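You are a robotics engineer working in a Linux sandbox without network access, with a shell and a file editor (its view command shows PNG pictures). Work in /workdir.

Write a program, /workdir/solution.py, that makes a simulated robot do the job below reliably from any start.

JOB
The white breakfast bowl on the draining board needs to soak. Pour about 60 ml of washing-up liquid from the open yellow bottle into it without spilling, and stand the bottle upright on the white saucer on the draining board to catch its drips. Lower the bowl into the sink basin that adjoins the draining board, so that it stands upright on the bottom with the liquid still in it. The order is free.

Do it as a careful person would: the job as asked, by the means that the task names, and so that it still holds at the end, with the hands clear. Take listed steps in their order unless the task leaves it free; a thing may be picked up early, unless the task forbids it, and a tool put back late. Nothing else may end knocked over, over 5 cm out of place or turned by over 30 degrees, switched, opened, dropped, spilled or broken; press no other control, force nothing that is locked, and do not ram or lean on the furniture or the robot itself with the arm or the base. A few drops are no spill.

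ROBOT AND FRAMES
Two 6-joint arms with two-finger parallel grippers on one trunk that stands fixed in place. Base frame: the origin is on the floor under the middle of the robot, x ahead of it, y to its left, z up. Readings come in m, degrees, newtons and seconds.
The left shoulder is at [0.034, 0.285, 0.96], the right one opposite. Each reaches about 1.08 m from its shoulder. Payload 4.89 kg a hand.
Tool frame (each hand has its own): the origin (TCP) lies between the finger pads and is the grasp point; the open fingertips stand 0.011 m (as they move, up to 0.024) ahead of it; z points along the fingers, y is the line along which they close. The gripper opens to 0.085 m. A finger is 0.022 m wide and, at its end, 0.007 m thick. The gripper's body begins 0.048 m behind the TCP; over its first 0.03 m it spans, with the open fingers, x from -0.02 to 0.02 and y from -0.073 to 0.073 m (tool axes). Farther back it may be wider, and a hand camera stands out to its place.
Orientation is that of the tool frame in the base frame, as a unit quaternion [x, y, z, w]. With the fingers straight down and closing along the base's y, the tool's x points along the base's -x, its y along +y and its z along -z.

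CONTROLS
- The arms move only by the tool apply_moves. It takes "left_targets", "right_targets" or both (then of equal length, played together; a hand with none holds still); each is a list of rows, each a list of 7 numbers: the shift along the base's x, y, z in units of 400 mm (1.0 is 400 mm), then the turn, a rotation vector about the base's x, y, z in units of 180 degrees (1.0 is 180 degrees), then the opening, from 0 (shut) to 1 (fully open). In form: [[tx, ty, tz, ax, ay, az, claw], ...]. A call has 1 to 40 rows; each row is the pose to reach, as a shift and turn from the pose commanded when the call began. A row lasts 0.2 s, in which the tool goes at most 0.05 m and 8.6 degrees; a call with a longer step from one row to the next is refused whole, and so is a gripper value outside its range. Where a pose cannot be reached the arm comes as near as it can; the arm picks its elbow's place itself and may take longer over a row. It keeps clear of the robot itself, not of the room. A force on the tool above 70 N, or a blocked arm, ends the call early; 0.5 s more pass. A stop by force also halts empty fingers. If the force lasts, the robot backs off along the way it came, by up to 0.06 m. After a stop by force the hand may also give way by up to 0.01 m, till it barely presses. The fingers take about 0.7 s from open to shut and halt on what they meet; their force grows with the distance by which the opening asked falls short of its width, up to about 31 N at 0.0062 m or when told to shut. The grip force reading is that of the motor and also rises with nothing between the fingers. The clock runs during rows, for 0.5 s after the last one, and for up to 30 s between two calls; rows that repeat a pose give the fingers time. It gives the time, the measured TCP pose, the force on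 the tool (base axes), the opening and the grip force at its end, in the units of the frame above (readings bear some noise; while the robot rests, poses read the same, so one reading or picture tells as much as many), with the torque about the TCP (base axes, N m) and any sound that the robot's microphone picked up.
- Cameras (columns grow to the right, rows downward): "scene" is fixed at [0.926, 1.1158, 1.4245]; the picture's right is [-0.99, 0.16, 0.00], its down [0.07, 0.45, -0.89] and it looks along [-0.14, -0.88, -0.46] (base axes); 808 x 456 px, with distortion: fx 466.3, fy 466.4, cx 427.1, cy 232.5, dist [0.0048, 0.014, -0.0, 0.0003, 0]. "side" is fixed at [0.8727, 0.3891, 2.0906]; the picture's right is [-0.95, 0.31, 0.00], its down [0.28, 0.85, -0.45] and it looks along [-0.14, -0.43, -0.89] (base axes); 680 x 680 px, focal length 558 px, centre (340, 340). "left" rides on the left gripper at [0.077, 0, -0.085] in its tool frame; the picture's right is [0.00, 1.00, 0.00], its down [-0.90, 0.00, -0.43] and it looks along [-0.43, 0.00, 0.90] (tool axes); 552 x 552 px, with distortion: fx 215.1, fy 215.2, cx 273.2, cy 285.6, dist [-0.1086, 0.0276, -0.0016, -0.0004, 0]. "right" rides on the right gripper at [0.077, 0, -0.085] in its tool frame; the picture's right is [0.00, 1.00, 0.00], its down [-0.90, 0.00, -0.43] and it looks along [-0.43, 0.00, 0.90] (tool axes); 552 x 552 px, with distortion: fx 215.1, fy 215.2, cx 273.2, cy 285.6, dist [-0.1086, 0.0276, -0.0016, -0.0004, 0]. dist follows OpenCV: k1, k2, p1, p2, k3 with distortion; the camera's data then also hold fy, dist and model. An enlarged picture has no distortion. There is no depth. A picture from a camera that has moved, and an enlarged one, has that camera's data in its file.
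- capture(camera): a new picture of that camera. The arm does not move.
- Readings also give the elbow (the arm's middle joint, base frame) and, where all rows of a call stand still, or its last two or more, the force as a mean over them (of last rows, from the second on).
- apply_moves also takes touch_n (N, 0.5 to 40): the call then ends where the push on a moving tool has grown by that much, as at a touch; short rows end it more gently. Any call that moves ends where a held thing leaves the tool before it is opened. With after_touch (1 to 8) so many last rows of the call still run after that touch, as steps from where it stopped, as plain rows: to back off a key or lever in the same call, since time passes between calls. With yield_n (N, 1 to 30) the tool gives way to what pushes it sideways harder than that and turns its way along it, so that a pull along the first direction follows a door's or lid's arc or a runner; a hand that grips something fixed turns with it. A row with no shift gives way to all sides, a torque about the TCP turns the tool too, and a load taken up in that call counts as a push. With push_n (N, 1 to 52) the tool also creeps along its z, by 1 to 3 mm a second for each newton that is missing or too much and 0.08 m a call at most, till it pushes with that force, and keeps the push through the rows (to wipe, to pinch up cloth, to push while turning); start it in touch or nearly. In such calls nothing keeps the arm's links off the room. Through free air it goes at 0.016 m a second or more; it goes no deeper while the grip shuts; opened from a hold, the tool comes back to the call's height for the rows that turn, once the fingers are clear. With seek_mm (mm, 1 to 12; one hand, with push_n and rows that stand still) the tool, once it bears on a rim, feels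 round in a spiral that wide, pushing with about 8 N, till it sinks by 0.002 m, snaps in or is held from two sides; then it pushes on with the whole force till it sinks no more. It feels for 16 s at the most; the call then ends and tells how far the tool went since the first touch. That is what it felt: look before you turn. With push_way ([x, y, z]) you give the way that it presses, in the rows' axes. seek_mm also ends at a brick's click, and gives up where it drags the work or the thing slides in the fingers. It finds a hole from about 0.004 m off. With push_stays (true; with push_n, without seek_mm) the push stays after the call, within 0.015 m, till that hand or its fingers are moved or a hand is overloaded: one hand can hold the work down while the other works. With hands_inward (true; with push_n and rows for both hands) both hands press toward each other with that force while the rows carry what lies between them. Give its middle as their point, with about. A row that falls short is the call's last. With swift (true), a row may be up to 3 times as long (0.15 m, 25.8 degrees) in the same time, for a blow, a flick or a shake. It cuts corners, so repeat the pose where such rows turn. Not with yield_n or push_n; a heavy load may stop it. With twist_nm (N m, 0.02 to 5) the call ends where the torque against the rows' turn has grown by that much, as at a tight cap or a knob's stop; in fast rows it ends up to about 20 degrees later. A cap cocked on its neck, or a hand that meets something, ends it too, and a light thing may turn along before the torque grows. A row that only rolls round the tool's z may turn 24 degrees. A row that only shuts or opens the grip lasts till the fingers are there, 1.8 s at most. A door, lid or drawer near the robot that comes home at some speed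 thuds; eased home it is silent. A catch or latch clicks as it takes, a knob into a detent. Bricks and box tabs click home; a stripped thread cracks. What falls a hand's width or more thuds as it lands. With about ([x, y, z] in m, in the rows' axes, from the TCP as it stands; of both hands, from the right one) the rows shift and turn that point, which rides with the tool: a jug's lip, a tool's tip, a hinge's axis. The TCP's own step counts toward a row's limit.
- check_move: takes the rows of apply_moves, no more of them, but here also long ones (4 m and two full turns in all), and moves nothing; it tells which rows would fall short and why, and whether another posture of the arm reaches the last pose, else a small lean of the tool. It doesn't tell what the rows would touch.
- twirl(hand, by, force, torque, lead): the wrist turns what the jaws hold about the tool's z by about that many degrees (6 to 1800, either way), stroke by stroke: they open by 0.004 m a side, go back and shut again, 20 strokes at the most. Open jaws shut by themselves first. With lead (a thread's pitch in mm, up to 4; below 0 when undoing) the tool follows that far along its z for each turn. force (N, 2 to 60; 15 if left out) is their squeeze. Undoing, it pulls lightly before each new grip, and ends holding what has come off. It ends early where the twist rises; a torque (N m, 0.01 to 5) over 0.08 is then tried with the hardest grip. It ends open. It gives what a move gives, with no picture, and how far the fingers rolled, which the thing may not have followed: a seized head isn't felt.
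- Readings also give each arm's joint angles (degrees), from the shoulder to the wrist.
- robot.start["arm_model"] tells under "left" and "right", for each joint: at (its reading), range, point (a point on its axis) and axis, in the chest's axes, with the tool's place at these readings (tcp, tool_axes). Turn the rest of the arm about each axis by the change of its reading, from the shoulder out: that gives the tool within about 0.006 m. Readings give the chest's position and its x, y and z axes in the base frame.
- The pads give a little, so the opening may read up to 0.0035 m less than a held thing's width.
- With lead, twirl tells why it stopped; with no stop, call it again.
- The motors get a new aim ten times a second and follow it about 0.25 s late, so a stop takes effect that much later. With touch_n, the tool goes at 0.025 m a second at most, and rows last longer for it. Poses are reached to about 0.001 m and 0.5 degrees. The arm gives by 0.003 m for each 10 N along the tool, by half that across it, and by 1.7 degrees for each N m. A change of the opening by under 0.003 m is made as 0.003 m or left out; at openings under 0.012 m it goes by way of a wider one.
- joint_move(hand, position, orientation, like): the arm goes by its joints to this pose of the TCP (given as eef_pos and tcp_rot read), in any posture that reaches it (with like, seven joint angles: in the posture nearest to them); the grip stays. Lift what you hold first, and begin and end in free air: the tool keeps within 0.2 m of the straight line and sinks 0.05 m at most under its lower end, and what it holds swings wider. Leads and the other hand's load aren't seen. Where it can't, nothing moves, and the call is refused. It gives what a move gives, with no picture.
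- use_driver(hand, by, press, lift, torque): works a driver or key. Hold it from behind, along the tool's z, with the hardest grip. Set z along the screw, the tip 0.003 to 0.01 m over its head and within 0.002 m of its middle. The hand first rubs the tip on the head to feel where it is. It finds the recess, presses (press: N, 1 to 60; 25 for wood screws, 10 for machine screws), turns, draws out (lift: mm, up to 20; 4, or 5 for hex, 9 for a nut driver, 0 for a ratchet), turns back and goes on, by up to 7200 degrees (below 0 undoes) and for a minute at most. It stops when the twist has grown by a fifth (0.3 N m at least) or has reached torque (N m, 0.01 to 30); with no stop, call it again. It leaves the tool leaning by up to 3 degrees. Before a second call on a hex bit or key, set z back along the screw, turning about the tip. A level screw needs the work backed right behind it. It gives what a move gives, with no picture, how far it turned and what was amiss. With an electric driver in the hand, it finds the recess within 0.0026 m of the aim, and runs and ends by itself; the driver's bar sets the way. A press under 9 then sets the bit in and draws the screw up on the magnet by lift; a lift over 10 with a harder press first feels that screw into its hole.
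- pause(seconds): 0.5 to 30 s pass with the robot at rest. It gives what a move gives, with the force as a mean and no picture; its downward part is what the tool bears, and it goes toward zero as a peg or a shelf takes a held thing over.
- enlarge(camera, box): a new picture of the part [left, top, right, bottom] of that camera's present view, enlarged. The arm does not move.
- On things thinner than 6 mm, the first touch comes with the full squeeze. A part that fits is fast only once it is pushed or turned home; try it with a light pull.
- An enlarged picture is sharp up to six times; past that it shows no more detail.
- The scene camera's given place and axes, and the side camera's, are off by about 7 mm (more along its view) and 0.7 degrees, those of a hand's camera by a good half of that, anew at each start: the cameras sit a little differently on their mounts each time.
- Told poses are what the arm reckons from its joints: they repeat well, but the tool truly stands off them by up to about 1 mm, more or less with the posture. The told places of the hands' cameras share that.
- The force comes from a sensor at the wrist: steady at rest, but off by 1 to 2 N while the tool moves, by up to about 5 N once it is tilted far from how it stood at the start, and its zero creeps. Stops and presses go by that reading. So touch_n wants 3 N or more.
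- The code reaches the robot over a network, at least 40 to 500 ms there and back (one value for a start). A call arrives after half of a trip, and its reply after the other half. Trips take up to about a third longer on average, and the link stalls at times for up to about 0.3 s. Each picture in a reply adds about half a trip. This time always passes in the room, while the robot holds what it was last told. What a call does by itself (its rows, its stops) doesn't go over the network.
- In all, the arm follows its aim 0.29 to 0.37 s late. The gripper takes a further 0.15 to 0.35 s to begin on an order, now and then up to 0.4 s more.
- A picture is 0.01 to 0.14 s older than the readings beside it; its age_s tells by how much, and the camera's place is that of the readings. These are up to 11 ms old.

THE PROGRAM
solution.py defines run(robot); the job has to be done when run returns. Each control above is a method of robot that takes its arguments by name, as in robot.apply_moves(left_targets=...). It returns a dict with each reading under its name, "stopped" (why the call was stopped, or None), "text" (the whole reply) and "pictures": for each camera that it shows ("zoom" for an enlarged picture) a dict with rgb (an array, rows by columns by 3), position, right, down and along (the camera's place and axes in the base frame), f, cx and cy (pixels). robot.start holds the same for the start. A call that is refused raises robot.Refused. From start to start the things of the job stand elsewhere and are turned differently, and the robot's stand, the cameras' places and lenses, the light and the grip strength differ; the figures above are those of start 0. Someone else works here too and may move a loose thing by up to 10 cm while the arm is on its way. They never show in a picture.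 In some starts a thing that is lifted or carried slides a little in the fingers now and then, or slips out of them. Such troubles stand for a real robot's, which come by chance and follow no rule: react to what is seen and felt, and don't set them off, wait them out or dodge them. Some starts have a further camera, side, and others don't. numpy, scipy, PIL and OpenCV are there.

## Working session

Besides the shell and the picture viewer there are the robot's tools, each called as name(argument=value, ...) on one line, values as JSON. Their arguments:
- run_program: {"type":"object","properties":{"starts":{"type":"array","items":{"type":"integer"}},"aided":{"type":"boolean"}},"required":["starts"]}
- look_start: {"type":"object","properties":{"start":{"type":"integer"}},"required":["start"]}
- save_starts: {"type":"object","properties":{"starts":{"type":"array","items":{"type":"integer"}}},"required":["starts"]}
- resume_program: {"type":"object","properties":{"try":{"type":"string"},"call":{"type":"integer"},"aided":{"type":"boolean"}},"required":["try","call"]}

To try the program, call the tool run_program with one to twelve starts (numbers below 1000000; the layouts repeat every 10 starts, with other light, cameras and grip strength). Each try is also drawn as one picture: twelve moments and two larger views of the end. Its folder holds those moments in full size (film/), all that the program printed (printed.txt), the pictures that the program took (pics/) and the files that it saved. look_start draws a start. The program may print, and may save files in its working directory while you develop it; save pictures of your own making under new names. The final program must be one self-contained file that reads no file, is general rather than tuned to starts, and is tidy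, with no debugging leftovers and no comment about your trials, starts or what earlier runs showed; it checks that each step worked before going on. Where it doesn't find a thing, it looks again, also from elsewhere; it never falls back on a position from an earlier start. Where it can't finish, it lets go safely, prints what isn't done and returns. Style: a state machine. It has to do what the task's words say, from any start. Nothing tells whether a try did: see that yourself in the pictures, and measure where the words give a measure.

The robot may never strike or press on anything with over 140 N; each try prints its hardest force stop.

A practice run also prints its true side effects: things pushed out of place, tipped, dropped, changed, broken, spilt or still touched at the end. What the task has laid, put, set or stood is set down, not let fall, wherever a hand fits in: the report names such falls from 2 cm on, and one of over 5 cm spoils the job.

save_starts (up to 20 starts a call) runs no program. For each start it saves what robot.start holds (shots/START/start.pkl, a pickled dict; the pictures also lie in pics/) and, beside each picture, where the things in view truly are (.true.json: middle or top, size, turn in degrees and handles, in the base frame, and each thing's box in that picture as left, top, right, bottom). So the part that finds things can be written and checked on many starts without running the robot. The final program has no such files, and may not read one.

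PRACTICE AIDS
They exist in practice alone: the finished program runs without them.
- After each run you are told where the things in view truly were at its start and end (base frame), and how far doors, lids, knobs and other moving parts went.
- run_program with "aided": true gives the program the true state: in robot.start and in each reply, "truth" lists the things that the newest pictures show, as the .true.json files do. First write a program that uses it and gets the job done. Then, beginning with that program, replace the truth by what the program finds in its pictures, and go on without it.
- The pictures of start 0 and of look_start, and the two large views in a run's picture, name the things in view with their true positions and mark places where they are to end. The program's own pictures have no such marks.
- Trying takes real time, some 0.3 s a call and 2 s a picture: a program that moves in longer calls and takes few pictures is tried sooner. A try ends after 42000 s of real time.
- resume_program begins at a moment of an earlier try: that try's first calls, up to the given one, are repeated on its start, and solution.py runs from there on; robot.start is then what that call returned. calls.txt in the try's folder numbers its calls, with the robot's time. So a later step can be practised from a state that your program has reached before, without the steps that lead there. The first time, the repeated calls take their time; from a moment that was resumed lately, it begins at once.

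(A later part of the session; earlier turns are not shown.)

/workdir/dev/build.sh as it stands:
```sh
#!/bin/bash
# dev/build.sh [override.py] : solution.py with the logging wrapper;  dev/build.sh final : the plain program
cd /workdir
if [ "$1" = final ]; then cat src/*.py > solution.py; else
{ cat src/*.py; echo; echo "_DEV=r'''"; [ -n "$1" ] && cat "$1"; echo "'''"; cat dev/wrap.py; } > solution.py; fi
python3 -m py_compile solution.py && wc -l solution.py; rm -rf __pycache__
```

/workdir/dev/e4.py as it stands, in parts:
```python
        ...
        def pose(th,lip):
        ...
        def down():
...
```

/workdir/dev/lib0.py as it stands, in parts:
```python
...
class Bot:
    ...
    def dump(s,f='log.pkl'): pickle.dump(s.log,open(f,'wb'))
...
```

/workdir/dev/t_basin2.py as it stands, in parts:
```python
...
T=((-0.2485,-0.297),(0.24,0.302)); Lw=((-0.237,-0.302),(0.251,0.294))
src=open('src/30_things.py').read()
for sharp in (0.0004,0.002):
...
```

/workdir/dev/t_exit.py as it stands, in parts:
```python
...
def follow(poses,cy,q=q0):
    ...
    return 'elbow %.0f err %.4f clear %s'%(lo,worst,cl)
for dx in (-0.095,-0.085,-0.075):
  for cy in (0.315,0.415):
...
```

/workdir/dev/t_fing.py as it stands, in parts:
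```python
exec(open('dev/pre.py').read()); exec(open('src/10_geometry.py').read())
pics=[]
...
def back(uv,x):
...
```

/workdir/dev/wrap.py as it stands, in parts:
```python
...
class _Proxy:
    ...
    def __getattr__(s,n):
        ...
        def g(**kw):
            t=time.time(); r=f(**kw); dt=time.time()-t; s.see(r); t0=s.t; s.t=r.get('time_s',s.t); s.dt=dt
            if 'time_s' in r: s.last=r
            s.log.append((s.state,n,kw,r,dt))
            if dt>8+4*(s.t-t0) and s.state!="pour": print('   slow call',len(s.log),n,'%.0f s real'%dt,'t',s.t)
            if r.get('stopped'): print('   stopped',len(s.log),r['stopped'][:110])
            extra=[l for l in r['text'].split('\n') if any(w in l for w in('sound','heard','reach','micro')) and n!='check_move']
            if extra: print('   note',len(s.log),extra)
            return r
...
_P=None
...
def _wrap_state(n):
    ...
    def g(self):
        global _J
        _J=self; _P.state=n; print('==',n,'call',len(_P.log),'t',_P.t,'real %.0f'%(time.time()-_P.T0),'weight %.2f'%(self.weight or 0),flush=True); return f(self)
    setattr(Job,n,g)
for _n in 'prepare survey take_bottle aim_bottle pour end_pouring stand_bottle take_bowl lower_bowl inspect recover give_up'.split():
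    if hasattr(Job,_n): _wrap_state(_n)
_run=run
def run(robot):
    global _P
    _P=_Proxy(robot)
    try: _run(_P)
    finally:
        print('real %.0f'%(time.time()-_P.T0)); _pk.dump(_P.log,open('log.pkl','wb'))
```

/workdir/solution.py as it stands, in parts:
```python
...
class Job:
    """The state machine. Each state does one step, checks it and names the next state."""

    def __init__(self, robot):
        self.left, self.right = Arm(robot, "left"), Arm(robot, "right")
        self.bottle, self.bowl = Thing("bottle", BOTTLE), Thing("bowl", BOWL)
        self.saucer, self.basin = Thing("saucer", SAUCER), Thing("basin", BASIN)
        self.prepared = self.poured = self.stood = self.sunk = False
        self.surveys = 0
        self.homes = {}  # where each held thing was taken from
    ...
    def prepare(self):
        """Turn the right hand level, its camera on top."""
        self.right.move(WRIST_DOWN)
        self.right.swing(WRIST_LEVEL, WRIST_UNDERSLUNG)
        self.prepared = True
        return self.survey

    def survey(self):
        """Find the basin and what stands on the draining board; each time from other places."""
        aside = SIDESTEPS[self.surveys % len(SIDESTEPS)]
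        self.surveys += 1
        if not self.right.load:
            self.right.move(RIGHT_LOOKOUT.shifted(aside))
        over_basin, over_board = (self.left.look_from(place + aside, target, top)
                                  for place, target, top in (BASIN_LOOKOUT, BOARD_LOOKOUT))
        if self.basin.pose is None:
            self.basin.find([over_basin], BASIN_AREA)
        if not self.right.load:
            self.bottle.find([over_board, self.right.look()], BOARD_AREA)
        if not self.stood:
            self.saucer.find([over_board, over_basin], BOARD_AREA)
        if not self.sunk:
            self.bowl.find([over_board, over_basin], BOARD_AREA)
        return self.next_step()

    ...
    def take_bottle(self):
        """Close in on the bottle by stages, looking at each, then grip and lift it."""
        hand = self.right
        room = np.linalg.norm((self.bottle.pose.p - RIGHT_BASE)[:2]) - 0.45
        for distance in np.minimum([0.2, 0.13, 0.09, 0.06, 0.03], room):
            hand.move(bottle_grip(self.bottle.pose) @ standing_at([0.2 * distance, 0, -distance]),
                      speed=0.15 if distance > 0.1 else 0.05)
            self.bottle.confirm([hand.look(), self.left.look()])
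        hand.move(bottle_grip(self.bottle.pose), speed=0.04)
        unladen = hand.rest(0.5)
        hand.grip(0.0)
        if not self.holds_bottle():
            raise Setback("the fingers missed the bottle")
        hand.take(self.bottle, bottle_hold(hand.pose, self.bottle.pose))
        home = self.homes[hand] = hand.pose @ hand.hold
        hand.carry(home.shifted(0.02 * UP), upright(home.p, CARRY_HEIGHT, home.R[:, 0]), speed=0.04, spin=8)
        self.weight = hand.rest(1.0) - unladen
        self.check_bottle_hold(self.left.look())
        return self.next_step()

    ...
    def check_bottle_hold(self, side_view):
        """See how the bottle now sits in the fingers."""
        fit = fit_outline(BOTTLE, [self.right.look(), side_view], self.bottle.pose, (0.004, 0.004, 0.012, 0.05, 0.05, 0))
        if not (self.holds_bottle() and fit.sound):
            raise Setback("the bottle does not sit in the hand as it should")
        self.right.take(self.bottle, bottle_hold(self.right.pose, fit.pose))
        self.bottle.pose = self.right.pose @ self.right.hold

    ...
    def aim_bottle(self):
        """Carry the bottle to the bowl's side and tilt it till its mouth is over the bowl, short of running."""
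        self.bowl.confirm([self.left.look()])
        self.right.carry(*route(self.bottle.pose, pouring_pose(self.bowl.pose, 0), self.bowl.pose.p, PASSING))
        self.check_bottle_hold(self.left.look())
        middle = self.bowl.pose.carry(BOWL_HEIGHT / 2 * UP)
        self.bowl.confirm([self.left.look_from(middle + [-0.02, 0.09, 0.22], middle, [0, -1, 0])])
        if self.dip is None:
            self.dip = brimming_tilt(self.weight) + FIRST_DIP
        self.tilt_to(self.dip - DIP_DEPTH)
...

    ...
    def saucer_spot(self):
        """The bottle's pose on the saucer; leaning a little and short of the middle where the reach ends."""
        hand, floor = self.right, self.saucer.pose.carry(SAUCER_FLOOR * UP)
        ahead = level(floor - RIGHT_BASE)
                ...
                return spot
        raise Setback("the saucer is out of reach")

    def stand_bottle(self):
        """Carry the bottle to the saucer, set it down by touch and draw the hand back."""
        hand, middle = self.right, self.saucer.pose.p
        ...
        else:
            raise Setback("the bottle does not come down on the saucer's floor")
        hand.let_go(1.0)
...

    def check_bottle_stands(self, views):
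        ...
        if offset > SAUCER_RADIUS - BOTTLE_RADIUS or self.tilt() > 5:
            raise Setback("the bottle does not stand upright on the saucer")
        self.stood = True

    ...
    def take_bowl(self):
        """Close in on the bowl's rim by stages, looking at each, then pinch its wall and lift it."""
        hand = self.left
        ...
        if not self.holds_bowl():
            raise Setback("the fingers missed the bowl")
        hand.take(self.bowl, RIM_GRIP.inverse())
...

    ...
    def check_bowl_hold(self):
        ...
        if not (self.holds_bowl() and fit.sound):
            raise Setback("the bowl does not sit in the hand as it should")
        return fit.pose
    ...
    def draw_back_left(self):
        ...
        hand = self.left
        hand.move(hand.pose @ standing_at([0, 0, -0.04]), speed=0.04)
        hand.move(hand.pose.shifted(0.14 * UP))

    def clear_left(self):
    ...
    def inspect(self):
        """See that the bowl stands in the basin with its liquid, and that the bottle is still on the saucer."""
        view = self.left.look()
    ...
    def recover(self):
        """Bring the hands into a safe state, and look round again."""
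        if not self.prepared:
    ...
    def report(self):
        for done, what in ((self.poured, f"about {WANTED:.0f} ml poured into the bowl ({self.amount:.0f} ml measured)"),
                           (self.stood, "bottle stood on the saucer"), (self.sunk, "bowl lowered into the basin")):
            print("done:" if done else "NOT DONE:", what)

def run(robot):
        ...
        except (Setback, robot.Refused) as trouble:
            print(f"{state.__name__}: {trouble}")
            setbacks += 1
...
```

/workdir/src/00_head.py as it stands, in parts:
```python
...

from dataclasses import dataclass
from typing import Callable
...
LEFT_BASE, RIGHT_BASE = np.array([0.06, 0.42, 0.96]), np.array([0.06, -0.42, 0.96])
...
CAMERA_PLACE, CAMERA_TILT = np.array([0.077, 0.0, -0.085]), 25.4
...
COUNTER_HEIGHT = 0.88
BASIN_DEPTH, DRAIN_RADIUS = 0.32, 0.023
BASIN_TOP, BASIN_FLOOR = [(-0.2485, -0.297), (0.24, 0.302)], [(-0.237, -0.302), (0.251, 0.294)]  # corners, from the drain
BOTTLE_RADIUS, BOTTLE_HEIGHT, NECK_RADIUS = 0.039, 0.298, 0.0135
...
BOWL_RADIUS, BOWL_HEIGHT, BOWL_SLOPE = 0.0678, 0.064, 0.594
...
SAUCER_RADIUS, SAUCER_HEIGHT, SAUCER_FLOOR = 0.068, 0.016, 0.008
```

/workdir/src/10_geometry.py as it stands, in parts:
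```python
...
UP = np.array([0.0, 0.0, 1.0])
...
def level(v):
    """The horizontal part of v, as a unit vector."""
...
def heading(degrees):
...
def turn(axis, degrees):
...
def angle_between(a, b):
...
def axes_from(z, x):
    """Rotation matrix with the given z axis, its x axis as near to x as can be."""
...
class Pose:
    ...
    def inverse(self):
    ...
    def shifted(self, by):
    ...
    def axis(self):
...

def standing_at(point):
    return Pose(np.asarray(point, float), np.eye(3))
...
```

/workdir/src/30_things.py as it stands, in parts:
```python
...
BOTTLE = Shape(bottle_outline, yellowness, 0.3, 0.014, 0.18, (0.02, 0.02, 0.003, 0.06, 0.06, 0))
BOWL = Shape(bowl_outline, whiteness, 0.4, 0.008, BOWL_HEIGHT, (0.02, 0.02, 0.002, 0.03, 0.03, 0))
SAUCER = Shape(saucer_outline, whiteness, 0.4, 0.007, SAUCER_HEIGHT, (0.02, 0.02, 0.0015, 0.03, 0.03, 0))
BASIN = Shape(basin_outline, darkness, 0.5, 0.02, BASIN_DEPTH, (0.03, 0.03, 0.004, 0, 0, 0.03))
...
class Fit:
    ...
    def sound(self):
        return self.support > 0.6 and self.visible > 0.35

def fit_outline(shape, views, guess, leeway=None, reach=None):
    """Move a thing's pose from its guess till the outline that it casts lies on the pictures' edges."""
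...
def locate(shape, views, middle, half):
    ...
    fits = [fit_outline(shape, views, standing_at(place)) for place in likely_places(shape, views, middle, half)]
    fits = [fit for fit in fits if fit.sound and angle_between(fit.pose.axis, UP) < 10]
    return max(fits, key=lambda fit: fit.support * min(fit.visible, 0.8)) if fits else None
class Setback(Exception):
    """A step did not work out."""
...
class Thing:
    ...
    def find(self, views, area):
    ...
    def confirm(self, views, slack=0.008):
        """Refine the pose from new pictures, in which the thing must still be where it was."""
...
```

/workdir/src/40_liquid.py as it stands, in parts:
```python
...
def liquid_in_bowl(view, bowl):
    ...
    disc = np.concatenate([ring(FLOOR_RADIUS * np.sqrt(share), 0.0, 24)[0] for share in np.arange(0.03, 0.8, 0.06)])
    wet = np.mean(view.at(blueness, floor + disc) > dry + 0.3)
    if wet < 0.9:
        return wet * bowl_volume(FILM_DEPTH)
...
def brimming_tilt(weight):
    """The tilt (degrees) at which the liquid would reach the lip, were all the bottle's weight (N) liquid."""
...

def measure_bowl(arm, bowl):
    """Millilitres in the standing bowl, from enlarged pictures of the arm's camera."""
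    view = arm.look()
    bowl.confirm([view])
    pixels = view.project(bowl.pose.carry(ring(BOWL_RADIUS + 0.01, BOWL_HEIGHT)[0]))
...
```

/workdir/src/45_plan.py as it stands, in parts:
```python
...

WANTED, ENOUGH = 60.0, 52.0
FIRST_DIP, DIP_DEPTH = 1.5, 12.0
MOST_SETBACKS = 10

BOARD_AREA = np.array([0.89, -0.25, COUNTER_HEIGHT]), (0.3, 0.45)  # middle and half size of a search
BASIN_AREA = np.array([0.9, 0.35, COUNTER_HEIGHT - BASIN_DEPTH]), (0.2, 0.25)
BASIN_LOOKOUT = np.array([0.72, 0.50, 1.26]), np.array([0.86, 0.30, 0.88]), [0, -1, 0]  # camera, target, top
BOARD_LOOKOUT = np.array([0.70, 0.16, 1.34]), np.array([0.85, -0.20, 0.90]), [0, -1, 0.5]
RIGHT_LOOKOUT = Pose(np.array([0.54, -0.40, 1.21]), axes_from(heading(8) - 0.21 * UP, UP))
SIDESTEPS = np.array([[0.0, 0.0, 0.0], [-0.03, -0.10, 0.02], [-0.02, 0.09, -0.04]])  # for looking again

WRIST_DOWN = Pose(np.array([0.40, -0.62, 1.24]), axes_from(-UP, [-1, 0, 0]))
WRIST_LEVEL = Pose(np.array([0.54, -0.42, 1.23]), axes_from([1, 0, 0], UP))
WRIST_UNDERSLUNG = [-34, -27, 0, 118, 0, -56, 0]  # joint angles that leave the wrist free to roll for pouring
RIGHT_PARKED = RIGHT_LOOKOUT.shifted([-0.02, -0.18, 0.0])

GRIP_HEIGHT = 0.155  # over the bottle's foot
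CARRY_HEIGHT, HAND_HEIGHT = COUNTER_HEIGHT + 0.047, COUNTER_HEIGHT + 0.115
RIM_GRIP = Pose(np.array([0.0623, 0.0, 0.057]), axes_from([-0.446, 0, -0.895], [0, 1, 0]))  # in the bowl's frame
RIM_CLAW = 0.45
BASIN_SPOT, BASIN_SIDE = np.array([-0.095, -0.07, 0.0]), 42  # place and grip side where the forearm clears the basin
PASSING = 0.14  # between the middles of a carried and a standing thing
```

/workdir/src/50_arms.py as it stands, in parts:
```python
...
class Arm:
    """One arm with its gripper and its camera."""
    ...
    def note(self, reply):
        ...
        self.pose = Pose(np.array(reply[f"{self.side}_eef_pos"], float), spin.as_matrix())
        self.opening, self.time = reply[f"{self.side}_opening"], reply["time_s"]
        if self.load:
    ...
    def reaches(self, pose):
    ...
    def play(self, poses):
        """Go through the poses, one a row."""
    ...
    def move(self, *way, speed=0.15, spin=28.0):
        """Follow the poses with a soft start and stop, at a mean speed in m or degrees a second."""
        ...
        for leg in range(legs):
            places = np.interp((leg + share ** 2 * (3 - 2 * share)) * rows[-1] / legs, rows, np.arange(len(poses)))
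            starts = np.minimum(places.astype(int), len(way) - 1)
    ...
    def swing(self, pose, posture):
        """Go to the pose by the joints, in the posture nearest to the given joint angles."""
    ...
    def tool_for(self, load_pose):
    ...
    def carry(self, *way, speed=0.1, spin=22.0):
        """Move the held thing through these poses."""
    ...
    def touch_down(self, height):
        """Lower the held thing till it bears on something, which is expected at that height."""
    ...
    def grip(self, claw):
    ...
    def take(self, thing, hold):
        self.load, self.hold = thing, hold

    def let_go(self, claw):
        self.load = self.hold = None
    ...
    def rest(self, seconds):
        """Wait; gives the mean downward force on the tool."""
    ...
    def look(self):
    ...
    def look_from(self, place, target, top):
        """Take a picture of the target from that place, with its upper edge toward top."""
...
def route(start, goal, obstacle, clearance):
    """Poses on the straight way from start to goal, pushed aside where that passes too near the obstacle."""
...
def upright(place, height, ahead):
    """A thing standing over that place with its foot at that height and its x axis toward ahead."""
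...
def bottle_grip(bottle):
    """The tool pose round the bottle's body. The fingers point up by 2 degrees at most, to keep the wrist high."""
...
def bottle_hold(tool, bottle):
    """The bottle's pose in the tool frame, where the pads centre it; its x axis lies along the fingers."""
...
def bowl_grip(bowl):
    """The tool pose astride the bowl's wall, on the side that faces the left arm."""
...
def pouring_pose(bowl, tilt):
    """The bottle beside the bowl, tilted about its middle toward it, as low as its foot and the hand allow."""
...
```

```bash
cd /workdir; python3 - <<'E'
def sub(f,a,b):
    s=open(f).read(); assert s.count(a)==1,(f,a,s.count(a)); open(f,'w').write(s.replace(a,b))
sub('src/30_things.py','return self.support > 0.6 and self.visible > 0.35','return self.support > 0.5 and self.visible > 0.35')
sub('src/30_things.py','if fit.sound and angle_between(fit.pose.axis, UP) < 10]','if fit.sound and fit.support > 0.6 and lean(fit.pose) < 10]')
sub('src/10_geometry.py','''def standing_at(point):''','''def lean(pose):
    """Degrees by which a thing's axis is off the vertical."""
    return angle_between(pose.axis, UP)


def apart(a, b):
    """The horizontal distance between two points."""
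    return float(np.hypot(a[0] - b[0], a[1] - b[1]))


def eased(share):
    """From 0 to 1 with a soft start and stop."""
    return share ** 2 * (3 - 2 * share)


def standing_at(point):''')
sub('src/40_liquid.py','> dry + 0.3)\n    if wet < 0.9:','> dry + 0.2)\n    if wet < 0.8:')
sub('src/50_arms.py','(leg + share ** 2 * (3 - 2 * share))','(leg + eased(share))')
sub('src/50_arms.py','''        self.opening, self.time = reply[f"{self.side}_opening"], reply["time_s"]''','''        self.opening = reply[f"{self.side}_opening"]''')
sub('src/45_plan.py','''WANTED, ENOUGH = 60.0, 52.0
FIRST_DIP, DIP_DEPTH = 1.5, 12.0
MOST_SETBACKS = 10
''','''WANTED, ENOUGH, TOLERANCE = 60.0, 56.5, 12.0
LARGEST_DOSE = 15.0
DOSE_RATE = 7.5  # ml that a dip gives for each degree past the brink, the tilt at which the liquid begins to run
BRINK_RATE = 43.0  # ml poured that move the brink on by one degree
BRINK_RANGE = (1.0, 10.0)  # where the brink may lie, in degrees past the brimming tilt
LEARNING = 0.6  # the share of a dip's miss that corrects the brink
DIP_DEPTH = 12.0
DIP_RISE = np.r_[eased(np.arange(1, 7) / 6), 1, 1, 1]  # row by row, the share of the way to a dip's peak
DIP_RETURN = np.array([0.35, 0.8, 1, 1, 1])  # and of the way back
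MOST_SETBACKS = 10
''')
sub('src/45_plan.py','''BASIN_SPOT, BASIN_SIDE = np.array([-0.095, -0.07, 0.0]), 42  # place and grip side where the forearm clears the basin
''','''BASIN_SPOT, BASIN_SIDE = np.array([-0.09, -0.07, 0.0]), 42  # place and grip side where the forearm clears the basin
BASIN_SLANT = np.array([-0.04, 0.0, 0.0])  # the way in begins nearer to the robot, to stay within reach
''')
E
cat > src/60_job.py <<'E'
# ---------------------------------------------------------------- the job

class Job:
    """The state machine. Each state does one step, checks it and names the next state."""

    def __init__(self, robot):
        self.left, self.right = Arm(robot, "left"), Arm(robot, "right")
        self.bottle, self.bowl = Thing("bottle", BOTTLE), Thing("bowl", BOWL)
        self.saucer, self.basin = Thing("saucer", SAUCER), Thing("basin", BASIN)
        self.prepared = self.poured = self.stood = self.lowered = self.sunk = False
        self.aside = SIDESTEPS[0]
        self.sidesteps = itertools.cycle(SIDESTEPS)
        self.homes = {}  # where each hand took its thing from
        self.brimming = self.brink = None  # tilts of the bottle as it was filled at first
        self.amount = 0.0

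    def next_step(self):
        if not self.stood:
            if not self.right.load:
                return self.take_bottle
            return self.stand_bottle if self.poured else self.aim_bottle
        return self.inspect if self.lowered else self.take_bowl

    # ---- looking round

    def prepare(self):
        """Turn the right hand level, its camera on top."""
        self.right.move(WRIST_DOWN)
        self.right.swing(WRIST_LEVEL, WRIST_UNDERSLUNG)
        self.prepared = True
        return self.survey

    def survey(self):
        """Find the basin and what stands on the draining board; each time from other places."""
        self.aside = next(self.sidesteps)
        if not self.right.load:
            self.right.move(RIGHT_LOOKOUT.shifted(self.aside))
        over_basin, over_board = (self.left.look_from(place + self.aside, target, top)
                                  for place, target, top in (BASIN_LOOKOUT, BOARD_LOOKOUT))
        if self.basin.pose is None:
            self.basin.find([over_basin], BASIN_AREA)
        if not self.right.load:
            self.bottle.find([over_board, self.right.look()], BOARD_AREA)
        if not (self.stood and self.on_saucer()):
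            self.stood = False
            self.saucer.find([over_board, over_basin], BOARD_AREA)
            self.stood = self.poured and self.on_saucer()
        if not self.lowered:
            self.bowl.find([over_board, over_basin], BOARD_AREA)
        return self.next_step()

    # ---- the bottle

    def take_bottle(self):
        """Close in on the bottle by stages, looking at each, then grip, lift and weigh it."""
        hand = self.right
        room = apart(self.bottle.pose.p, RIGHT_BASE) - NEAREST_REACH
        for distance in np.minimum([0.2, 0.13, 0.09, 0.06, 0.03], room):
            hand.move(bottle_grip(self.bottle.pose) @ standing_at([0.2 * distance, 0, -distance]),
                      speed=0.15 if distance > 0.1 else 0.05)
            self.bottle.confirm([hand.look(), self.left.look()])
        hand.move(bottle_grip(self.bottle.pose), speed=0.04)
        unladen = hand.rest(0.5)
        hand.grip(0.0)
        if not self.holds_bottle():
            raise Setback("the fingers missed the bottle")
        hand.take(self.bottle, bottle_hold(hand.pose, self.bottle.pose))
        home = self.homes[hand] = self.bottle.pose
        hand.carry(home.shifted(0.02 * UP), upright(home.p, CARRY_HEIGHT, home.R[:, 0]), speed=0.04, spin=8)
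        weight = hand.rest(1.0) - unladen
        self.check_bottle_hold(self.left.look())
        if self.brink is None:
            self.brimming = brimming_tilt(weight)
            self.brink = self.brimming + BRINK_RANGE[0]
        return self.next_step()

    def holds_bottle(self):
        return abs(self.right.opening - 2 * BOTTLE_RADIUS + 0.004) < 0.006

    def check_bottle_hold(self, side_view):
        """See how the bottle now sits in the fingers."""
        fit = fit_outline(BOTTLE, [self.right.look(), side_view], self.bottle.pose, BOTTLE_SLIDE)
        if not (self.holds_bottle() and fit.sound):
            raise Setback("the bottle does not sit in the hand as it should")
        self.right.take(self.bottle, bottle_hold(self.right.pose, fit.pose))

    def tilt_to(self, tilt):
        tilts = np.linspace(lean(self.bottle.pose), tilt, 20)[1:]
        self.right.carry(*(pouring_pose(self.bowl.pose, t) for t in tilts))

    def aim_bottle(self):
        """Carry the bottle to the bowl's side and tilt it till its mouth is over the bowl, short of running."""
        self.bowl.confirm([self.left.look()])
        self.right.carry(*route(self.bottle.pose, pouring_pose(self.bowl.pose, 0), self.bowl.pose.p, PASSING))
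        self.check_bottle_hold(self.left.look())
        middle = self.bowl.pose.carry(BOWL_HEIGHT / 2 * UP)
        self.bowl.confirm([self.left.look_from(middle + GAUGE_LOOKOUT, middle, [0, -1, 0])])
        self.tilt_to(self.next_dip()[1] - DIP_DEPTH)
        self.gauge()
        return self.pour if self.amount < ENOUGH else self.end_pouring

    def gauge(self):
        """Between two dips: check the bottle's seat and the bowl's place, and measure the liquid."""
        view = self.left.look()
        self.check_bottle_hold(view)
        self.amount = measure_bowl(self.left, self.bowl, view)

    def next_dip(self):
        """The dose to go for next, and the tilt that should give it."""
        dose = min(LARGEST_DOSE, (WANTED - self.amount) / 2 + 1.5)
        return dose, self.brink + self.amount / BRINK_RATE + dose / DOSE_RATE

    def pour(self):
        """Dip the bottle's mouth for a moment, then measure what came out and learn from it.

        A dip is a single call, so that no delay of the link can draw it out."""
        (dose, peak), start, before = self.next_dip(), lean(self.bottle.pose), self.amount
        tilts = np.r_[start + (peak - start) * DIP_RISE, peak - DIP_DEPTH * DIP_RETURN]
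        self.right.play([self.right.tool_for(pouring_pose(self.bowl.pose, tilt)) for tilt in tilts])
        self.right.rest(1.5)
        self.gauge()
        self.brink += LEARNING * (dose - max(0.0, self.amount - before)) / DOSE_RATE
        if self.amount >= ENOUGH:
            return self.end_pouring
        if self.brink > self.brimming + BRINK_RANGE[1]:
            print("pour: too little is seen to come out of the bottle")
            return self.give_up
        return self.pour

    def end_pouring(self):
        self.poured = True
        self.tilt_to(0)
        return self.stand_bottle

    def saucer_spot(self):
        """The bottle's pose on the saucer; leaning a little and short of the middle where the reach ends."""
        hand, floor = self.right, self.saucer.pose.carry(SAUCER_FLOOR * UP)
        ahead = level(floor - RIGHT_BASE)
        rise = np.degrees(np.arcsin(hand.hold.axis[2]))
        for short in np.arange(0, 0.021, 0.004):
            slant = turn(np.cross(ahead, UP), min(500 * short, 3, 4 - rise))
            spot = Pose(floor - short * ahead, slant @ axes_from(UP, ahead))
            if hand.reaches(hand.tool_for(spot.shifted(0.015 * UP + 0.002 * ahead))):
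                return spot
        raise Setback("the saucer is out of reach")

    def stand_bottle(self):
        """Carry the bottle to the saucer, set it down by touch and draw the hand back."""
        hand, middle = self.right, self.saucer.pose.p
        place = np.array([middle[0] - 0.2, max(middle[1] + 0.25, self.bowl.pose.p[1] + 0.15), 1.15])
        self.saucer.confirm([self.left.look_from(place, middle + 0.07 * UP, UP)])
        spot = self.saucer_spot()
        before = Pose(np.r_[spot.p[:2], CARRY_HEIGHT] - 0.03 * level(spot.p - RIGHT_BASE), spot.R)
        hand.carry(*route(self.bottle.pose, before, self.bowl.pose.p, PASSING))
        for _ in range(2):
            view = self.left.look()
            self.saucer.confirm([view])
            self.check_bottle_hold(view)
            spot = self.saucer_spot()
            hand.carry(spot.shifted(0.015 * UP), speed=0.04)
        self.saucer.confirm([self.left.look()])
        for _ in range(3):
            hand.touch_down(spot.p[2])
            self.check_bottle_hold(self.left.look())
            if self.bottle.pose.p[2] < spot.p[2] + 0.006:
                break
        else:
            raise Setback("the bottle does not come down on the saucer's floor")
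        self.leave_bottle()
        self.check_bottle_stands([hand.look(), self.left.look()])
        hand.move(RIGHT_PARKED)
        return self.next_step()

    def leave_bottle(self):
        """Open the right hand and draw it back along its fingers."""
        hand = self.right
        hand.let_go(1.0)
        room = np.clip(apart(hand.pose.p, RIGHT_BASE) - NEAREST_REACH, 0.0, 0.18)
        hand.move(hand.pose.shifted(room * (0.15 * UP - level(hand.pose.axis))), speed=0.08)

    def on_saucer(self):
        centred = apart(self.bottle.pose.p, self.saucer.pose.p) < SAUCER_RADIUS - BOTTLE_RADIUS
        return centred and lean(self.bottle.pose) < 5 and not self.right.load

    def check_bottle_stands(self, views):
        self.stood = False
        self.bottle.confirm(views, slack=0.02)
        if not self.on_saucer():
            raise Setback("the bottle does not stand upright on the saucer")
        self.stood = True

    # ---- the bowl

    def take_bowl(self):
        """Close in on the bowl's rim by stages, looking at each, then pinch its wall and lift it."""
        hand = self.left
        for distance in (0.16, 0.1, 0.065, 0.04):
            far = distance > 0.1
            hand.claw = 1.0 if far else RIM_CLAW
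            hand.move(bowl_grip(self.bowl.pose) @ standing_at([0, 0, -distance]), speed=0.15 if far else 0.05)
            self.bowl.confirm([hand.look()])
        hand.move(bowl_grip(self.bowl.pose), speed=0.04)
        hand.grip(0.0)
        if not self.holds_bowl():
            raise Setback("the fingers missed the bowl")
        hand.take(self.bowl, RIM_GRIP.inverse())
        home = self.homes[hand] = self.bowl.pose
        hand.carry(upright(home.p, BOWL_CARRY_HEIGHT, home.R[:, 0]), speed=0.04)
        self.check_bowl_hold()
        return self.carry_bowl

    def holds_bowl(self):
        return 0.0015 < self.left.opening < 0.015

    def check_bowl_hold(self):
        fit = fit_outline(BOWL, [self.left.look()], self.bowl.pose, BOWL_SLIDE)
        if not (self.holds_bowl() and fit.sound):
            raise Setback("the bowl does not sit in the hand as it should")

    def basin_entry(self, ahead):
        return upright(self.basin.pose.p + BASIN_SPOT + BASIN_SLANT, BOWL_CARRY_HEIGHT, ahead)

    def carry_bowl(self):
        """Carry the bowl over the basin and turn the hand round to the side on which it can go down."""
        over = self.basin_entry(self.bowl.pose.R[:, 0])
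        self.left.carry(*route(self.bowl.pose, over, self.bottle.pose.p, PASSING), speed=0.08)
        self.left.carry(self.basin_entry(heading(BASIN_SIDE)))
        self.check_bowl_hold()
        return self.lower_bowl

    def lower_bowl(self):
        """Set the bowl on the basin's bottom by touch and take the hand out."""
        hand, spot = self.left, self.basin.pose.p + BASIN_SPOT
        hand.carry(upright(spot, spot[2] + 0.03, heading(BASIN_SIDE)), speed=0.08)
        self.check_bowl_hold()
        for _ in range(3):
            height = hand.pose.p[2]
            hand.touch_down(spot[2])
            if self.bowl.pose.p[2] < spot[2] + 0.006 or height - hand.pose.p[2] < 0.004:
                break
        if self.bowl.pose.p[2] > spot[2] + 0.02:
            raise Setback("the bowl does not come down to the basin's bottom")
        self.lowered = True
        self.leave_bowl()
        return self.inspect

    def leave_bowl(self):
        """Open the left hand, draw it off the wall along its fingers, raise it and turn it to the arm's own side."""
        hand = self.left
        hand.let_go(RIM_CLAW)
        if hand.pose.p[2] < HAND_HEIGHT:
            hand.move(hand.pose @ standing_at([0, 0, -0.04]) if hand.pose.p[2] < self.bowl.pose.p[2] + 0.08 else hand.pose,
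                      speed=0.04)
            high = np.r_[hand.pose.p[:2], HAND_HEIGHT + 0.02] + 2 * BASIN_SLANT * (hand.pose.p[2] < COUNTER_HEIGHT)
            hand.move(hand.pose.shifted(0.4 * (high - hand.pose.p) * UP), Pose(high, hand.pose.R))
        hand.claw = 1.0
        hand.move(Pose(hand.pose.p, bowl_grip(standing_at(hand.pose.p)).R))

    # ---- the end, and ways out of trouble

    def inspect(self):
        """See that the bowl stands in the basin with its liquid, and that the bottle is still on the saucer."""
        spot = self.basin.pose.p + BASIN_SPOT
        view = self.left.look_from(spot + BOTTOM_LOOKOUT + self.aside, spot, [0, -1, 0])
        self.bowl.find([view], (spot, (0.1, 0.1)))
        self.sunk = abs(measure_bowl(self.left, self.bowl, view) - self.amount) < TOLERANCE
        place, target, top = BOARD_LOOKOUT
        self.check_bottle_stands([self.right.look(), self.left.look_from(place + self.aside, target, top)])
        return None

    def recover(self):
        """Bring the hands into a safe state, and look round again."""
        if not self.prepared:
            return self.prepare
        if self.right.load and self.holds_bottle():
            self.right_bottle()
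        else:
            self.leave_bottle()
        if self.left.load:
            if self.holds_bowl():
                return self.carry_bowl if self.bowl.pose.p[2] > COUNTER_HEIGHT else self.lower_bowl
            self.lowered = apart(self.bowl.pose.p, self.basin.pose.p) < BASIN_TOP[1][1]
        if self.left.claw < 1:
            self.leave_bowl()
        return self.survey

    def right_bottle(self):
        """Hold the bottle upright, clear of the board and a little nearer to the arm."""
        if lean(self.bottle.pose) > 15:
            self.tilt_to(0)
        ahead = level(self.bottle.pose.p - RIGHT_BASE)
        nearer = np.clip(apart(self.bottle.pose.p, RIGHT_BASE) - 1.0, 0.0, 0.03)
        self.right.carry(upright(self.bottle.pose.p - nearer * ahead, CARRY_HEIGHT, self.bottle.pose.R[:, 0]))

    def give_up(self):
        """Set back what is held, and take the hands away."""
        if self.right.load and self.holds_bottle():
            self.right_bottle()
            self.set_back(self.right, self.bowl)
            self.leave_bottle()
        if self.left.load and self.holds_bowl():
            if self.bowl.pose.p[2] < COUNTER_HEIGHT:
                self.left.carry(self.basin_entry(self.bowl.pose.R[:, 0]))
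            self.set_back(self.left, self.bottle)
        if self.left.claw < 1:
            self.leave_bowl()
        return None

    def set_back(self, hand, obstacle):
        thing, home = hand.load, self.homes[hand]
        hand.carry(*route(thing.pose, upright(home.p, thing.pose.p[2], home.R[:, 0]), obstacle.pose.p, PASSING))
        hand.touch_down(home.p[2])
        if thing.pose.p[2] > home.p[2] + 0.015:
            raise Setback(f"the {thing.name} finds no footing, so the hand keeps hold of it")

    def report(self):
        measured = f"about {WANTED:.0f} ml poured into the bowl ({self.amount:.0f} ml measured)"
        for done, what in ((self.poured and abs(self.amount - WANTED) < TOLERANCE, measured),
                           (self.stood, "bottle stood upright on the saucer"),
                           (self.sunk, "bowl stood upright in the basin with its liquid")):
            print("done:" if done else "NOT DONE:", what)


def run(robot):
    job = Job(robot)
    state, setbacks = job.prepare, 0
    while state:
        try:
            state = state()
        except (Setback, robot.Refused) as trouble:
            print(f"{state.__name__}: {trouble}")
            setbacks += 1
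            if state == job.give_up:
                break
            state = job.recover if setbacks < MOST_SETBACKS else job.give_up
    job.report()
E
python3 - <<'E'
def sub(f,a,b):
    s=open(f).read(); assert s.count(a)==1,(f,a,s.count(a)); open(f,'w').write(s.replace(a,b))
import os; os.chdir('/workdir')
sub('src/00_head.py','from dataclasses','import itertools\nfrom dataclasses')
sub('src/40_liquid.py','''def measure_bowl(arm, bowl):
    """Millilitres in the standing bowl, from enlarged pictures of the arm's camera."""
    view = arm.look()
''','''def measure_bowl(arm, bowl, view):
    """Millilitres in the standing bowl, from an enlargement of the arm's present view."""
''')
sub('src/50_arms.py','''        self.load, self.hold = thing, hold
''','''        self.load, self.hold = thing, hold
        thing.pose = self.pose @ hold
''')
sub('src/45_plan.py','''SIDESTEPS =''','''GAUGE_LOOKOUT, BOTTOM_LOOKOUT = np.array([-0.02, 0.09, 0.22]), np.array([-0.02, 0.10, 0.62])  # from the bowl
SIDESTEPS =''')
sub('src/45_plan.py','''GRIP_HEIGHT = 0.155  # over the bottle's foot
CARRY_HEIGHT, HAND_HEIGHT = COUNTER_HEIGHT + 0.047, COUNTER_HEIGHT + 0.115
''','''NEAREST_REACH = 0.45  # of the level hand, from its arm's base
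GRIP_HEIGHT = 0.155  # over the bottle's foot
CARRY_HEIGHT, BOWL_CARRY_HEIGHT, HAND_HEIGHT = COUNTER_HEIGHT + np.array([0.047, 0.04, 0.115])
BOTTLE_SLIDE, BOWL_SLIDE = (0.004, 0.004, 0.012, 0.05, 0.05, 0), (0.004, 0.004, 0.006, 0.05, 0.05, 0)  # leeway in a grip
''')
sub('dev/wrap.py',"""'weight %.2f'%(self.weight or 0),flush=True)""","""'amount %.1f'%self.amount,'brink +%.2f'%(self.brink-self.brimming) if n=='pour' else '',flush=True)""")
sub('dev/wrap.py','take_bowl lower_bowl','take_bowl carry_bowl lower_bowl')
sub('dev/wrap.py',"if r.get('stopped'): print","if r.get('stopped') and 'as much as was asked' not in r['stopped']: print")
sub('dev/wrap.py',"""    try: _run(_P)
    finally:
        print('real %.0f'%(time.time()-_P.T0)); _pk.dump(_P.log,open('log.pkl','wb'))""","""    import sys,io,re
    out,sys.stdout=sys.stdout,open('dev.txt','w',buffering=1)
    try: _run(_P)
    finally:
        sys.stdout.close(); sys.stdout=out; _pk.dump(_P.log,open('log.pkl','wb'))
        T=open('dev.txt').read().split('\\n')
        for l in [l for l in T if re.match(r'[a-z_]+: |NOT|   (note|stopped)',l) and not l.startswith('done')][:6]: print(l[:110])
        print('real %.0f'%(time.time()-_P.T0),'t',_P.t,'amount %.1f'%_J.amount)""")
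E
cat > dev/dry.py <<'E'
def _dry(self):
    self.amount=0
    globals()['WANTED']=0
    return self.end_pouring
_dry.__name__='pour'
Job.pour=_dry
E
dev/build.sh dev/dry.py
```

```text
1111 solution.py
```

```bash
cd /workdir; python3 - <<'E'
s=open('src/60_job.py').read()
a=s.index("        if hand.pose.p[2] < HAND_HEIGHT:\n"); b=s.index("        hand.claw = 1.0\n        hand.move(Pose(hand.pose.p, bowl_grip")
s=s[:a]+"""        hand.move(hand.pose @ standing_at([0, 0, -0.04]), speed=0.04)
        hand.move(hand.pose.shifted(max(0.0, HAND_HEIGHT - hand.pose.p[2]) * BASIN_SLANT))
"""+s[b:]
s=s.replace("return upright(self.basin.pose.p + BASIN_SPOT + BASIN_SLANT, BOWL_CARRY_HEIGHT, ahead)","return upright(self.basin.pose.p + BASIN_SPOT + BASIN_DEPTH * BASIN_SLANT, BOWL_CARRY_HEIGHT, ahead)")
open('src/60_job.py','w').write(s)
s=open('src/45_plan.py').read()
s=s.replace("BASIN_SLANT = np.array([-0.04, 0.0, 0.0])  # the way in begins nearer to the robot, to stay within reach","BASIN_SLANT = np.array([-0.14, 0.0, 1.0])  # the way in and out leans toward the robot, to stay within reach")
s=s.replace("[-0.02, 0.10, 0.62]","[-0.02, 0.10, 0.56]")
open('src/45_plan.py','w').write(s)
s=open('dev/t_exit.py').read()
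s=s[:s.index("for dx in")]+'''
for dx in (-0.09,-0.08):
  for cy in (0.315,0.415):
    spot=np.array([0.885+dx,cy-0.07,0.56])
    g=upright(spot,0.56,heading(BASIN_SIDE))@RIM_GRIP; a=g@standing_at([0,0,-0.04]); c=a.shifted((HAND_HEIGHT-a.p[2])*BASIN_SLANT)
    d=Pose(c.p,bowl_grip(standing_at(c.p)).R)
    def lk(place,target,top): axes=axes_from(target-place,top)@turn([0,1,0],CAMERA_TILT-12); return Pose(place-axes@CAMERA_PLACE,axes)
    o=spot+BASIN_DEPTH*BASIN_SLANT
    over=upright(o,0.92,level(LEFT_BASE-spot))@RIM_GRIP; ent=upright(o,0.92,heading(BASIN_SIDE))@RIM_GRIP; low=upright(spot,0.59,heading(BASIN_SIDE))@RIM_GRIP
    print(dx,cy,'| down',follow([ent,low,g],cy),'| out',follow([g,a,c,d],cy),'| back',follow([ent,ent@standing_at([0,0,-0.04])],cy),[follow([c,d,lk(spot+BOTTOM_LOOKOUT+s,spot,[0,-1,0]),lk(*BOARD_LOOKOUT)],cy)[:20] for s in SIDESTEPS])
'''
open('dev/t_exit.py','w').write(s)
E
python3 dev/t_exit.py; dev/build.sh dev/dry.py
```

```text
-0.09 0.315 | down elbow 41 err 0.0000 clear (0.036, 'fore') | out elbow 35 err 0.0000 clear (0.036, 'fore') | back elbow 30 err 0.0000 clear (0.197, 'cam') ['elbow 35 err 0.0000 ', 'elbow 35 err 0.0000 ', 'elbow 35 err 0.0000 ']
-0.09 0.415 | down elbow 41 err 0.0000 clear (0.033, 'fore') | out elbow 34 err 0.0000 clear (0.033, 'fore') | back elbow 29 err 0.0000 clear (0.197, 'cam') ['elbow 34 err 0.0000 ', 'elbow 34 err 0.0000 ', 'elbow 34 err 0.0000 ']
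-0.08 0.315 | down elbow 37 err 0.0000 clear (0.034, 'fore') | out elbow 30 err 0.0000 clear (0.034, 'fore') | back elbow 24 err 0.0000 clear (0.203, 'cam') ['elbow 30 err 0.0000 ', 'elbow 30 err 0.0000 ', 'elbow 30 err 0.0000 ']
-0.08 0.415 | down elbow 37 err 0.0000 clear (0.032, 'fore') | out elbow 29 err 0.0000 clear (0.032, 'fore') | back elbow 23 err 0.0000 clear (0.203, 'cam') ['elbow 29 err 0.0000 ', 'elbow 29 err 0.0000 ', 'elbow 29 err 0.0000 ']
1108 solution.py
```

run_program(starts=[50,51,52,53,54,55,56,57,58,59,60,61], aided=true)

```text
start 50: the program ran to its end; ended at 228 s after 118 calls; force stops 0; side effects: yellow soap is still touched; picture: runs/014_start50/film.png
truly, at the start (base frame, m): washing-up liquid bottle middle [0.928, -0.38, 1.03], turned 13.0 degrees; breakfast bowl middle [0.697, -0.044, 0.913], turned -72.0 degrees; saucer middle [0.983, -0.074, 0.888], turned -105.0 degrees; right sink bowl top [0.885, 0.365, 0.56], turned -90.0 degrees
truly, at the end (base frame, m): washing-up liquid bottle middle [0.898, -0.379, 1.028], turned 18.0 degrees; breakfast bowl middle [0.697, -0.044, 0.913], turned -72.0 degrees; saucer middle [0.983, -0.074, 0.888], turned -105.0 degrees; right sink bowl top [0.885, 0.365, 0.56], turned -90.0 degrees; washing-up liquid bottle cap middle [1.0, -0.35, 0.893], turned -90.0 degrees
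truly, parts that move: sink tap spout turns from -75 (shut) to 75 (open) degrees: -24 at the start, -24 to -24 on the way, -24 at the end
aim_bottle: the bottle does not sit in the hand as it should
aim_bottle: the bottle does not sit in the hand as it should
aim_bottle: the bottle does not sit in the hand as it should
aim_bottle: the bottle does not sit in the hand as it should
aim_bottle: the bottle does not sit in the hand as it should
aim_bottle: the bottle does not sit in the hand as it should
real 771 t 227.5 amount 0.0

start 51: the program ran to its end; ended at 139 s after 90 calls; force stops 0; side effects: none; picture: runs/014_start51/film.png
truly, at the start (base frame, m): washing-up liquid bottle middle [0.701, -0.257, 1.03], turned 79.0 degrees; breakfast bowl middle [0.733, -0.097, 0.914], turned 25.0 degrees; saucer middle [0.999, -0.219, 0.89], turned 104.0 degrees; right sink bowl top [0.885, 0.365, 0.56], turned -90.0 degrees
truly, at the end (base frame, m): washing-up liquid bottle middle [0.994, -0.219, 1.038], turned 80.0 degrees; breakfast bowl middle [0.793, 0.295, 0.592], turned -79.0 degrees; saucer middle [0.999, -0.219, 0.89], turned 104.0 degrees; right sink bowl top [0.885, 0.365, 0.56], turned -90.0 degrees
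real 398 t 139.1 amount 0.0

start 52: the program ran to its end; ended at 138 s after 90 calls; force stops 0; side effects: none; picture: runs/014_start52/film.png
truly, at the start (base frame, m): washing-up liquid bottle middle [0.791, -0.27, 1.029], turned -5.0 degrees; breakfast bowl middle [0.726, -0.137, 0.914], turned 4.0 degrees; saucer middle [0.942, -0.116, 0.888], turned -172.0 degrees; right sink bowl top [0.885, 0.365, 0.56], turned -90.0 degrees
truly, at the end (base frame, m): washing-up liquid bottle middle [0.943, -0.116, 1.037], turned 3.0 degrees; breakfast bowl middle [0.797, 0.293, 0.592], turned -91.0 degrees; saucer middle [0.942, -0.116, 0.888], turned -172.0 degrees; right sink bowl top [0.885, 0.365, 0.56], turned -90.0 degrees
real 422 t 138.2 amount 0.0

start 53: the program ran to its end; ended at 139 s after 90 calls; force stops 0; side effects: none; picture: runs/014_start53/film.png
truly, at the start (base frame, m): washing-up liquid bottle middle [0.911, -0.429, 1.031], turned 170.0 degrees; breakfast bowl middle [0.724, -0.108, 0.914], turned -58.0 degrees; saucer middle [0.997, -0.202, 0.89], turned 82.0 degrees; right sink bowl top [0.885, 0.315, 0.56], turned -90.0 degrees
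truly, at the end (base frame, m): washing-up liquid bottle middle [0.991, -0.199, 1.038], turned 178.0 degrees; breakfast bowl middle [0.797, 0.249, 0.592], turned -158.0 degrees; saucer middle [0.997, -0.202, 0.89], turned 82.0 degrees; right sink bowl top [0.885, 0.315, 0.56], turned -90.0 degrees
truly, parts that move: sink tap spout turns from -75 (shut) to 75 (open) degrees: -24 at the start, -24 to -24 on the way, -24 at the end
real 414 t 138.8 amount 0.0

start 54: the program ran to its end; ended at 131 s after 91 calls; force stops 0; side effects: none; picture: runs/014_start54/film.png
truly, at the start (base frame, m): washing-up liquid bottle middle [0.784, -0.221, 1.029], turned 53.0 degrees; breakfast bowl middle [0.787, -0.012, 0.912], turned -143.0 degrees; saucer middle [0.989, -0.165, 0.889], turned 53.0 degrees; right sink bowl top [0.885, 0.365, 0.56], turned -90.0 degrees
truly, at the end (base frame, m): washing-up liquid bottle middle [0.983, -0.162, 1.038], turned 58.0 degrees; breakfast bowl middle [0.797, 0.296, 0.592], turned 105.0 degrees; saucer middle [0.989, -0.165, 0.889], turned 53.0 degrees; right sink bowl top [0.885, 0.365, 0.56], turned -90.0 degrees
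real 407 t 130.7 amount 0.0

start 55: the program ran to its end; ended at 176 s after 90 calls; force stops 0; side effects: none; picture: runs/014_start55/film.png
truly, at the start (base frame, m): washing-up liquid bottle middle [0.761, -0.262, 1.031], turned -53.0 degrees; breakfast bowl middle [0.683, -0.033, 0.912], turned -30.0 degrees; saucer middle [0.96, 0.036, 0.888], turned -125.0 degrees; right sink bowl top [0.885, 0.415, 0.56], turned -90.0 degrees
truly, at the end (base frame, m): washing-up liquid bottle middle [0.959, 0.039, 1.037], turned -43.0 degrees; breakfast bowl middle [0.797, 0.344, 0.592], turned -130.0 degrees; saucer middle [0.96, 0.036, 0.888], turned -125.0 degrees; right sink bowl top [0.885, 0.415, 0.56], turned -90.0 degrees
real 483 t 175.6 amount 0.0

start 56: the program ran to its end; ended at 170 s after 108 calls; force stops 0; side effects: none; picture: runs/014_start56/film.png
truly, at the start (base frame, m): washing-up liquid bottle middle [0.697, -0.336, 1.03], turned -38.0 degrees; breakfast bowl middle [0.739, -0.029, 0.914], turned 104.0 degrees; saucer middle [0.973, -0.075, 0.888], turned 63.0 degrees; right sink bowl top [0.885, 0.365, 0.56], turned -90.0 degrees
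truly, at the end (base frame, m): washing-up liquid bottle middle [0.974, -0.075, 1.037], turned -25.0 degrees; breakfast bowl middle [0.796, 0.294, 0.592], turned -2.0 degrees; saucer middle [0.973, -0.075, 0.888], turned 63.0 degrees; right sink bowl top [0.885, 0.365, 0.56], turned -90.0 degrees
take_bowl: the bowl is not where it was
real 479 t 170.2 amount 0.0

start 57: the program ran to its end; ended at 172 s after 108 calls; force stops 0; side effects: none; picture: runs/014_start57/film.png
truly, at the start (base frame, m): washing-up liquid bottle middle [0.783, -0.403, 1.029], turned 96.0 degrees; breakfast bowl middle [0.774, -0.119, 0.913], turned -141.0 degrees; saucer middle [1.009, -0.137, 0.89], turned -34.0 degrees; right sink bowl top [0.885, 0.365, 0.56], turned -90.0 degrees
truly, at the end (base frame, m): washing-up liquid bottle middle [1.005, -0.136, 1.039], turned 111.0 degrees; breakfast bowl middle [0.798, 0.294, 0.592], turned 117.0 degrees; saucer middle [1.009, -0.137, 0.89], turned -34.0 degrees; right sink bowl top [0.885, 0.365, 0.56], turned -90.0 degrees
take_bowl: the bowl is not where it was
real 500 t 172.1 amount 0.0

start 58: the program ran to its end; ended at 174 s after 90 calls; force stops 0; side effects: none; picture: runs/014_start58/film.png
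truly, at the start (base frame, m): washing-up liquid bottle middle [0.697, -0.326, 1.03], turned -161.0 degrees; breakfast bowl middle [0.761, -0.09, 0.914], turned 80.0 degrees; saucer middle [1.064, -0.105, 0.89], turned -50.0 degrees; right sink bowl top [0.885, 0.365, 0.56], turned -90.0 degrees
truly, at the end (base frame, m): washing-up liquid bottle middle [1.073, -0.107, 1.038], turned -152.0 degrees; breakfast bowl middle [0.8, 0.289, 0.592], turned -13.0 degrees; saucer middle [1.064, -0.105, 0.89], turned -50.0 degrees; right sink bowl top [0.885, 0.365, 0.56], turned -90.0 degrees
real 484 t 173.4 amount 0.0

start 59: the program ran to its end; ended at 178 s after 112 calls; force stops 0; side effects: none; picture: runs/014_start59/film.png
truly, at the start (base frame, m): washing-up liquid bottle middle [0.761, -0.461, 1.031], turned -145.0 degrees; breakfast bowl middle [0.706, -0.264, 0.913], turned 115.0 degrees; saucer middle [0.954, -0.194, 0.888], turned 45.0 degrees; right sink bowl top [0.885, 0.315, 0.56], turned -90.0 degrees
truly, at the end (base frame, m): washing-up liquid bottle middle [0.951, -0.189, 1.037], turned -127.0 degrees; breakfast bowl middle [0.796, 0.245, 0.592], turned 23.0 degrees; saucer middle [0.954, -0.194, 0.888], turned 45.0 degrees; right sink bowl top [0.885, 0.315, 0.56], turned -90.0 degrees
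truly, parts that move: sink tap spout turns from -75 (shut) to 75 (open) degrees: -24 at the start, -24 to -24 on the way, -24 at the end
aim_bottle: the bowl is not where it was
aim_bottle: the bowl is not where it was
real 538 t 177.7 amount 0.0

start 60: the program ran to its end; ended at 135 s after 90 calls; force stops 0; side effects: none; picture: runs/014_start60/film.png
truly, at the start (base frame, m): washing-up liquid bottle middle [0.928, -0.38, 1.03], turned 13.0 degrees; breakfast bowl middle [0.697, -0.044, 0.913], turned -72.0 degrees; saucer middle [0.983, -0.074, 0.888], turned -105.0 degrees; right sink bowl top [0.885, 0.365, 0.56], turned -90.0 degrees
truly, at the end (base frame, m): washing-up liquid bottle middle [0.985, -0.073, 1.037], turned 36.0 degrees; breakfast bowl middle [0.794, 0.292, 0.592], turned -170.0 degrees; saucer middle [0.983, -0.074, 0.888], turned -105.0 degrees; right sink bowl top [0.885, 0.365, 0.56], turned -90.0 degrees
real 393 t 135.2 amount 0.0

start 61: the program ran to its end; ended at 142 s after 91 calls; force stops 0; side effects: none; picture: runs/014_start61/film.png
truly, at the start (base frame, m): washing-up liquid bottle middle [0.701, -0.257, 1.03], turned 79.0 degrees; breakfast bowl middle [0.733, -0.097, 0.914], turned 25.0 degrees; saucer middle [0.999, -0.219, 0.89], turned 104.0 degrees; right sink bowl top [0.885, 0.365, 0.56], turned -90.0 degrees
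truly, at the end (base frame, m): washing-up liquid bottle middle [0.993, -0.215, 1.038], turned 80.0 degrees; breakfast bowl middle [0.796, 0.291, 0.592], turned -80.0 degrees; saucer middle [0.999, -0.219, 0.89], turned 104.0 degrees; right sink bowl top [0.885, 0.365, 0.56], turned -90.0 degrees
real 411 t 141.7 amount 0.0
```

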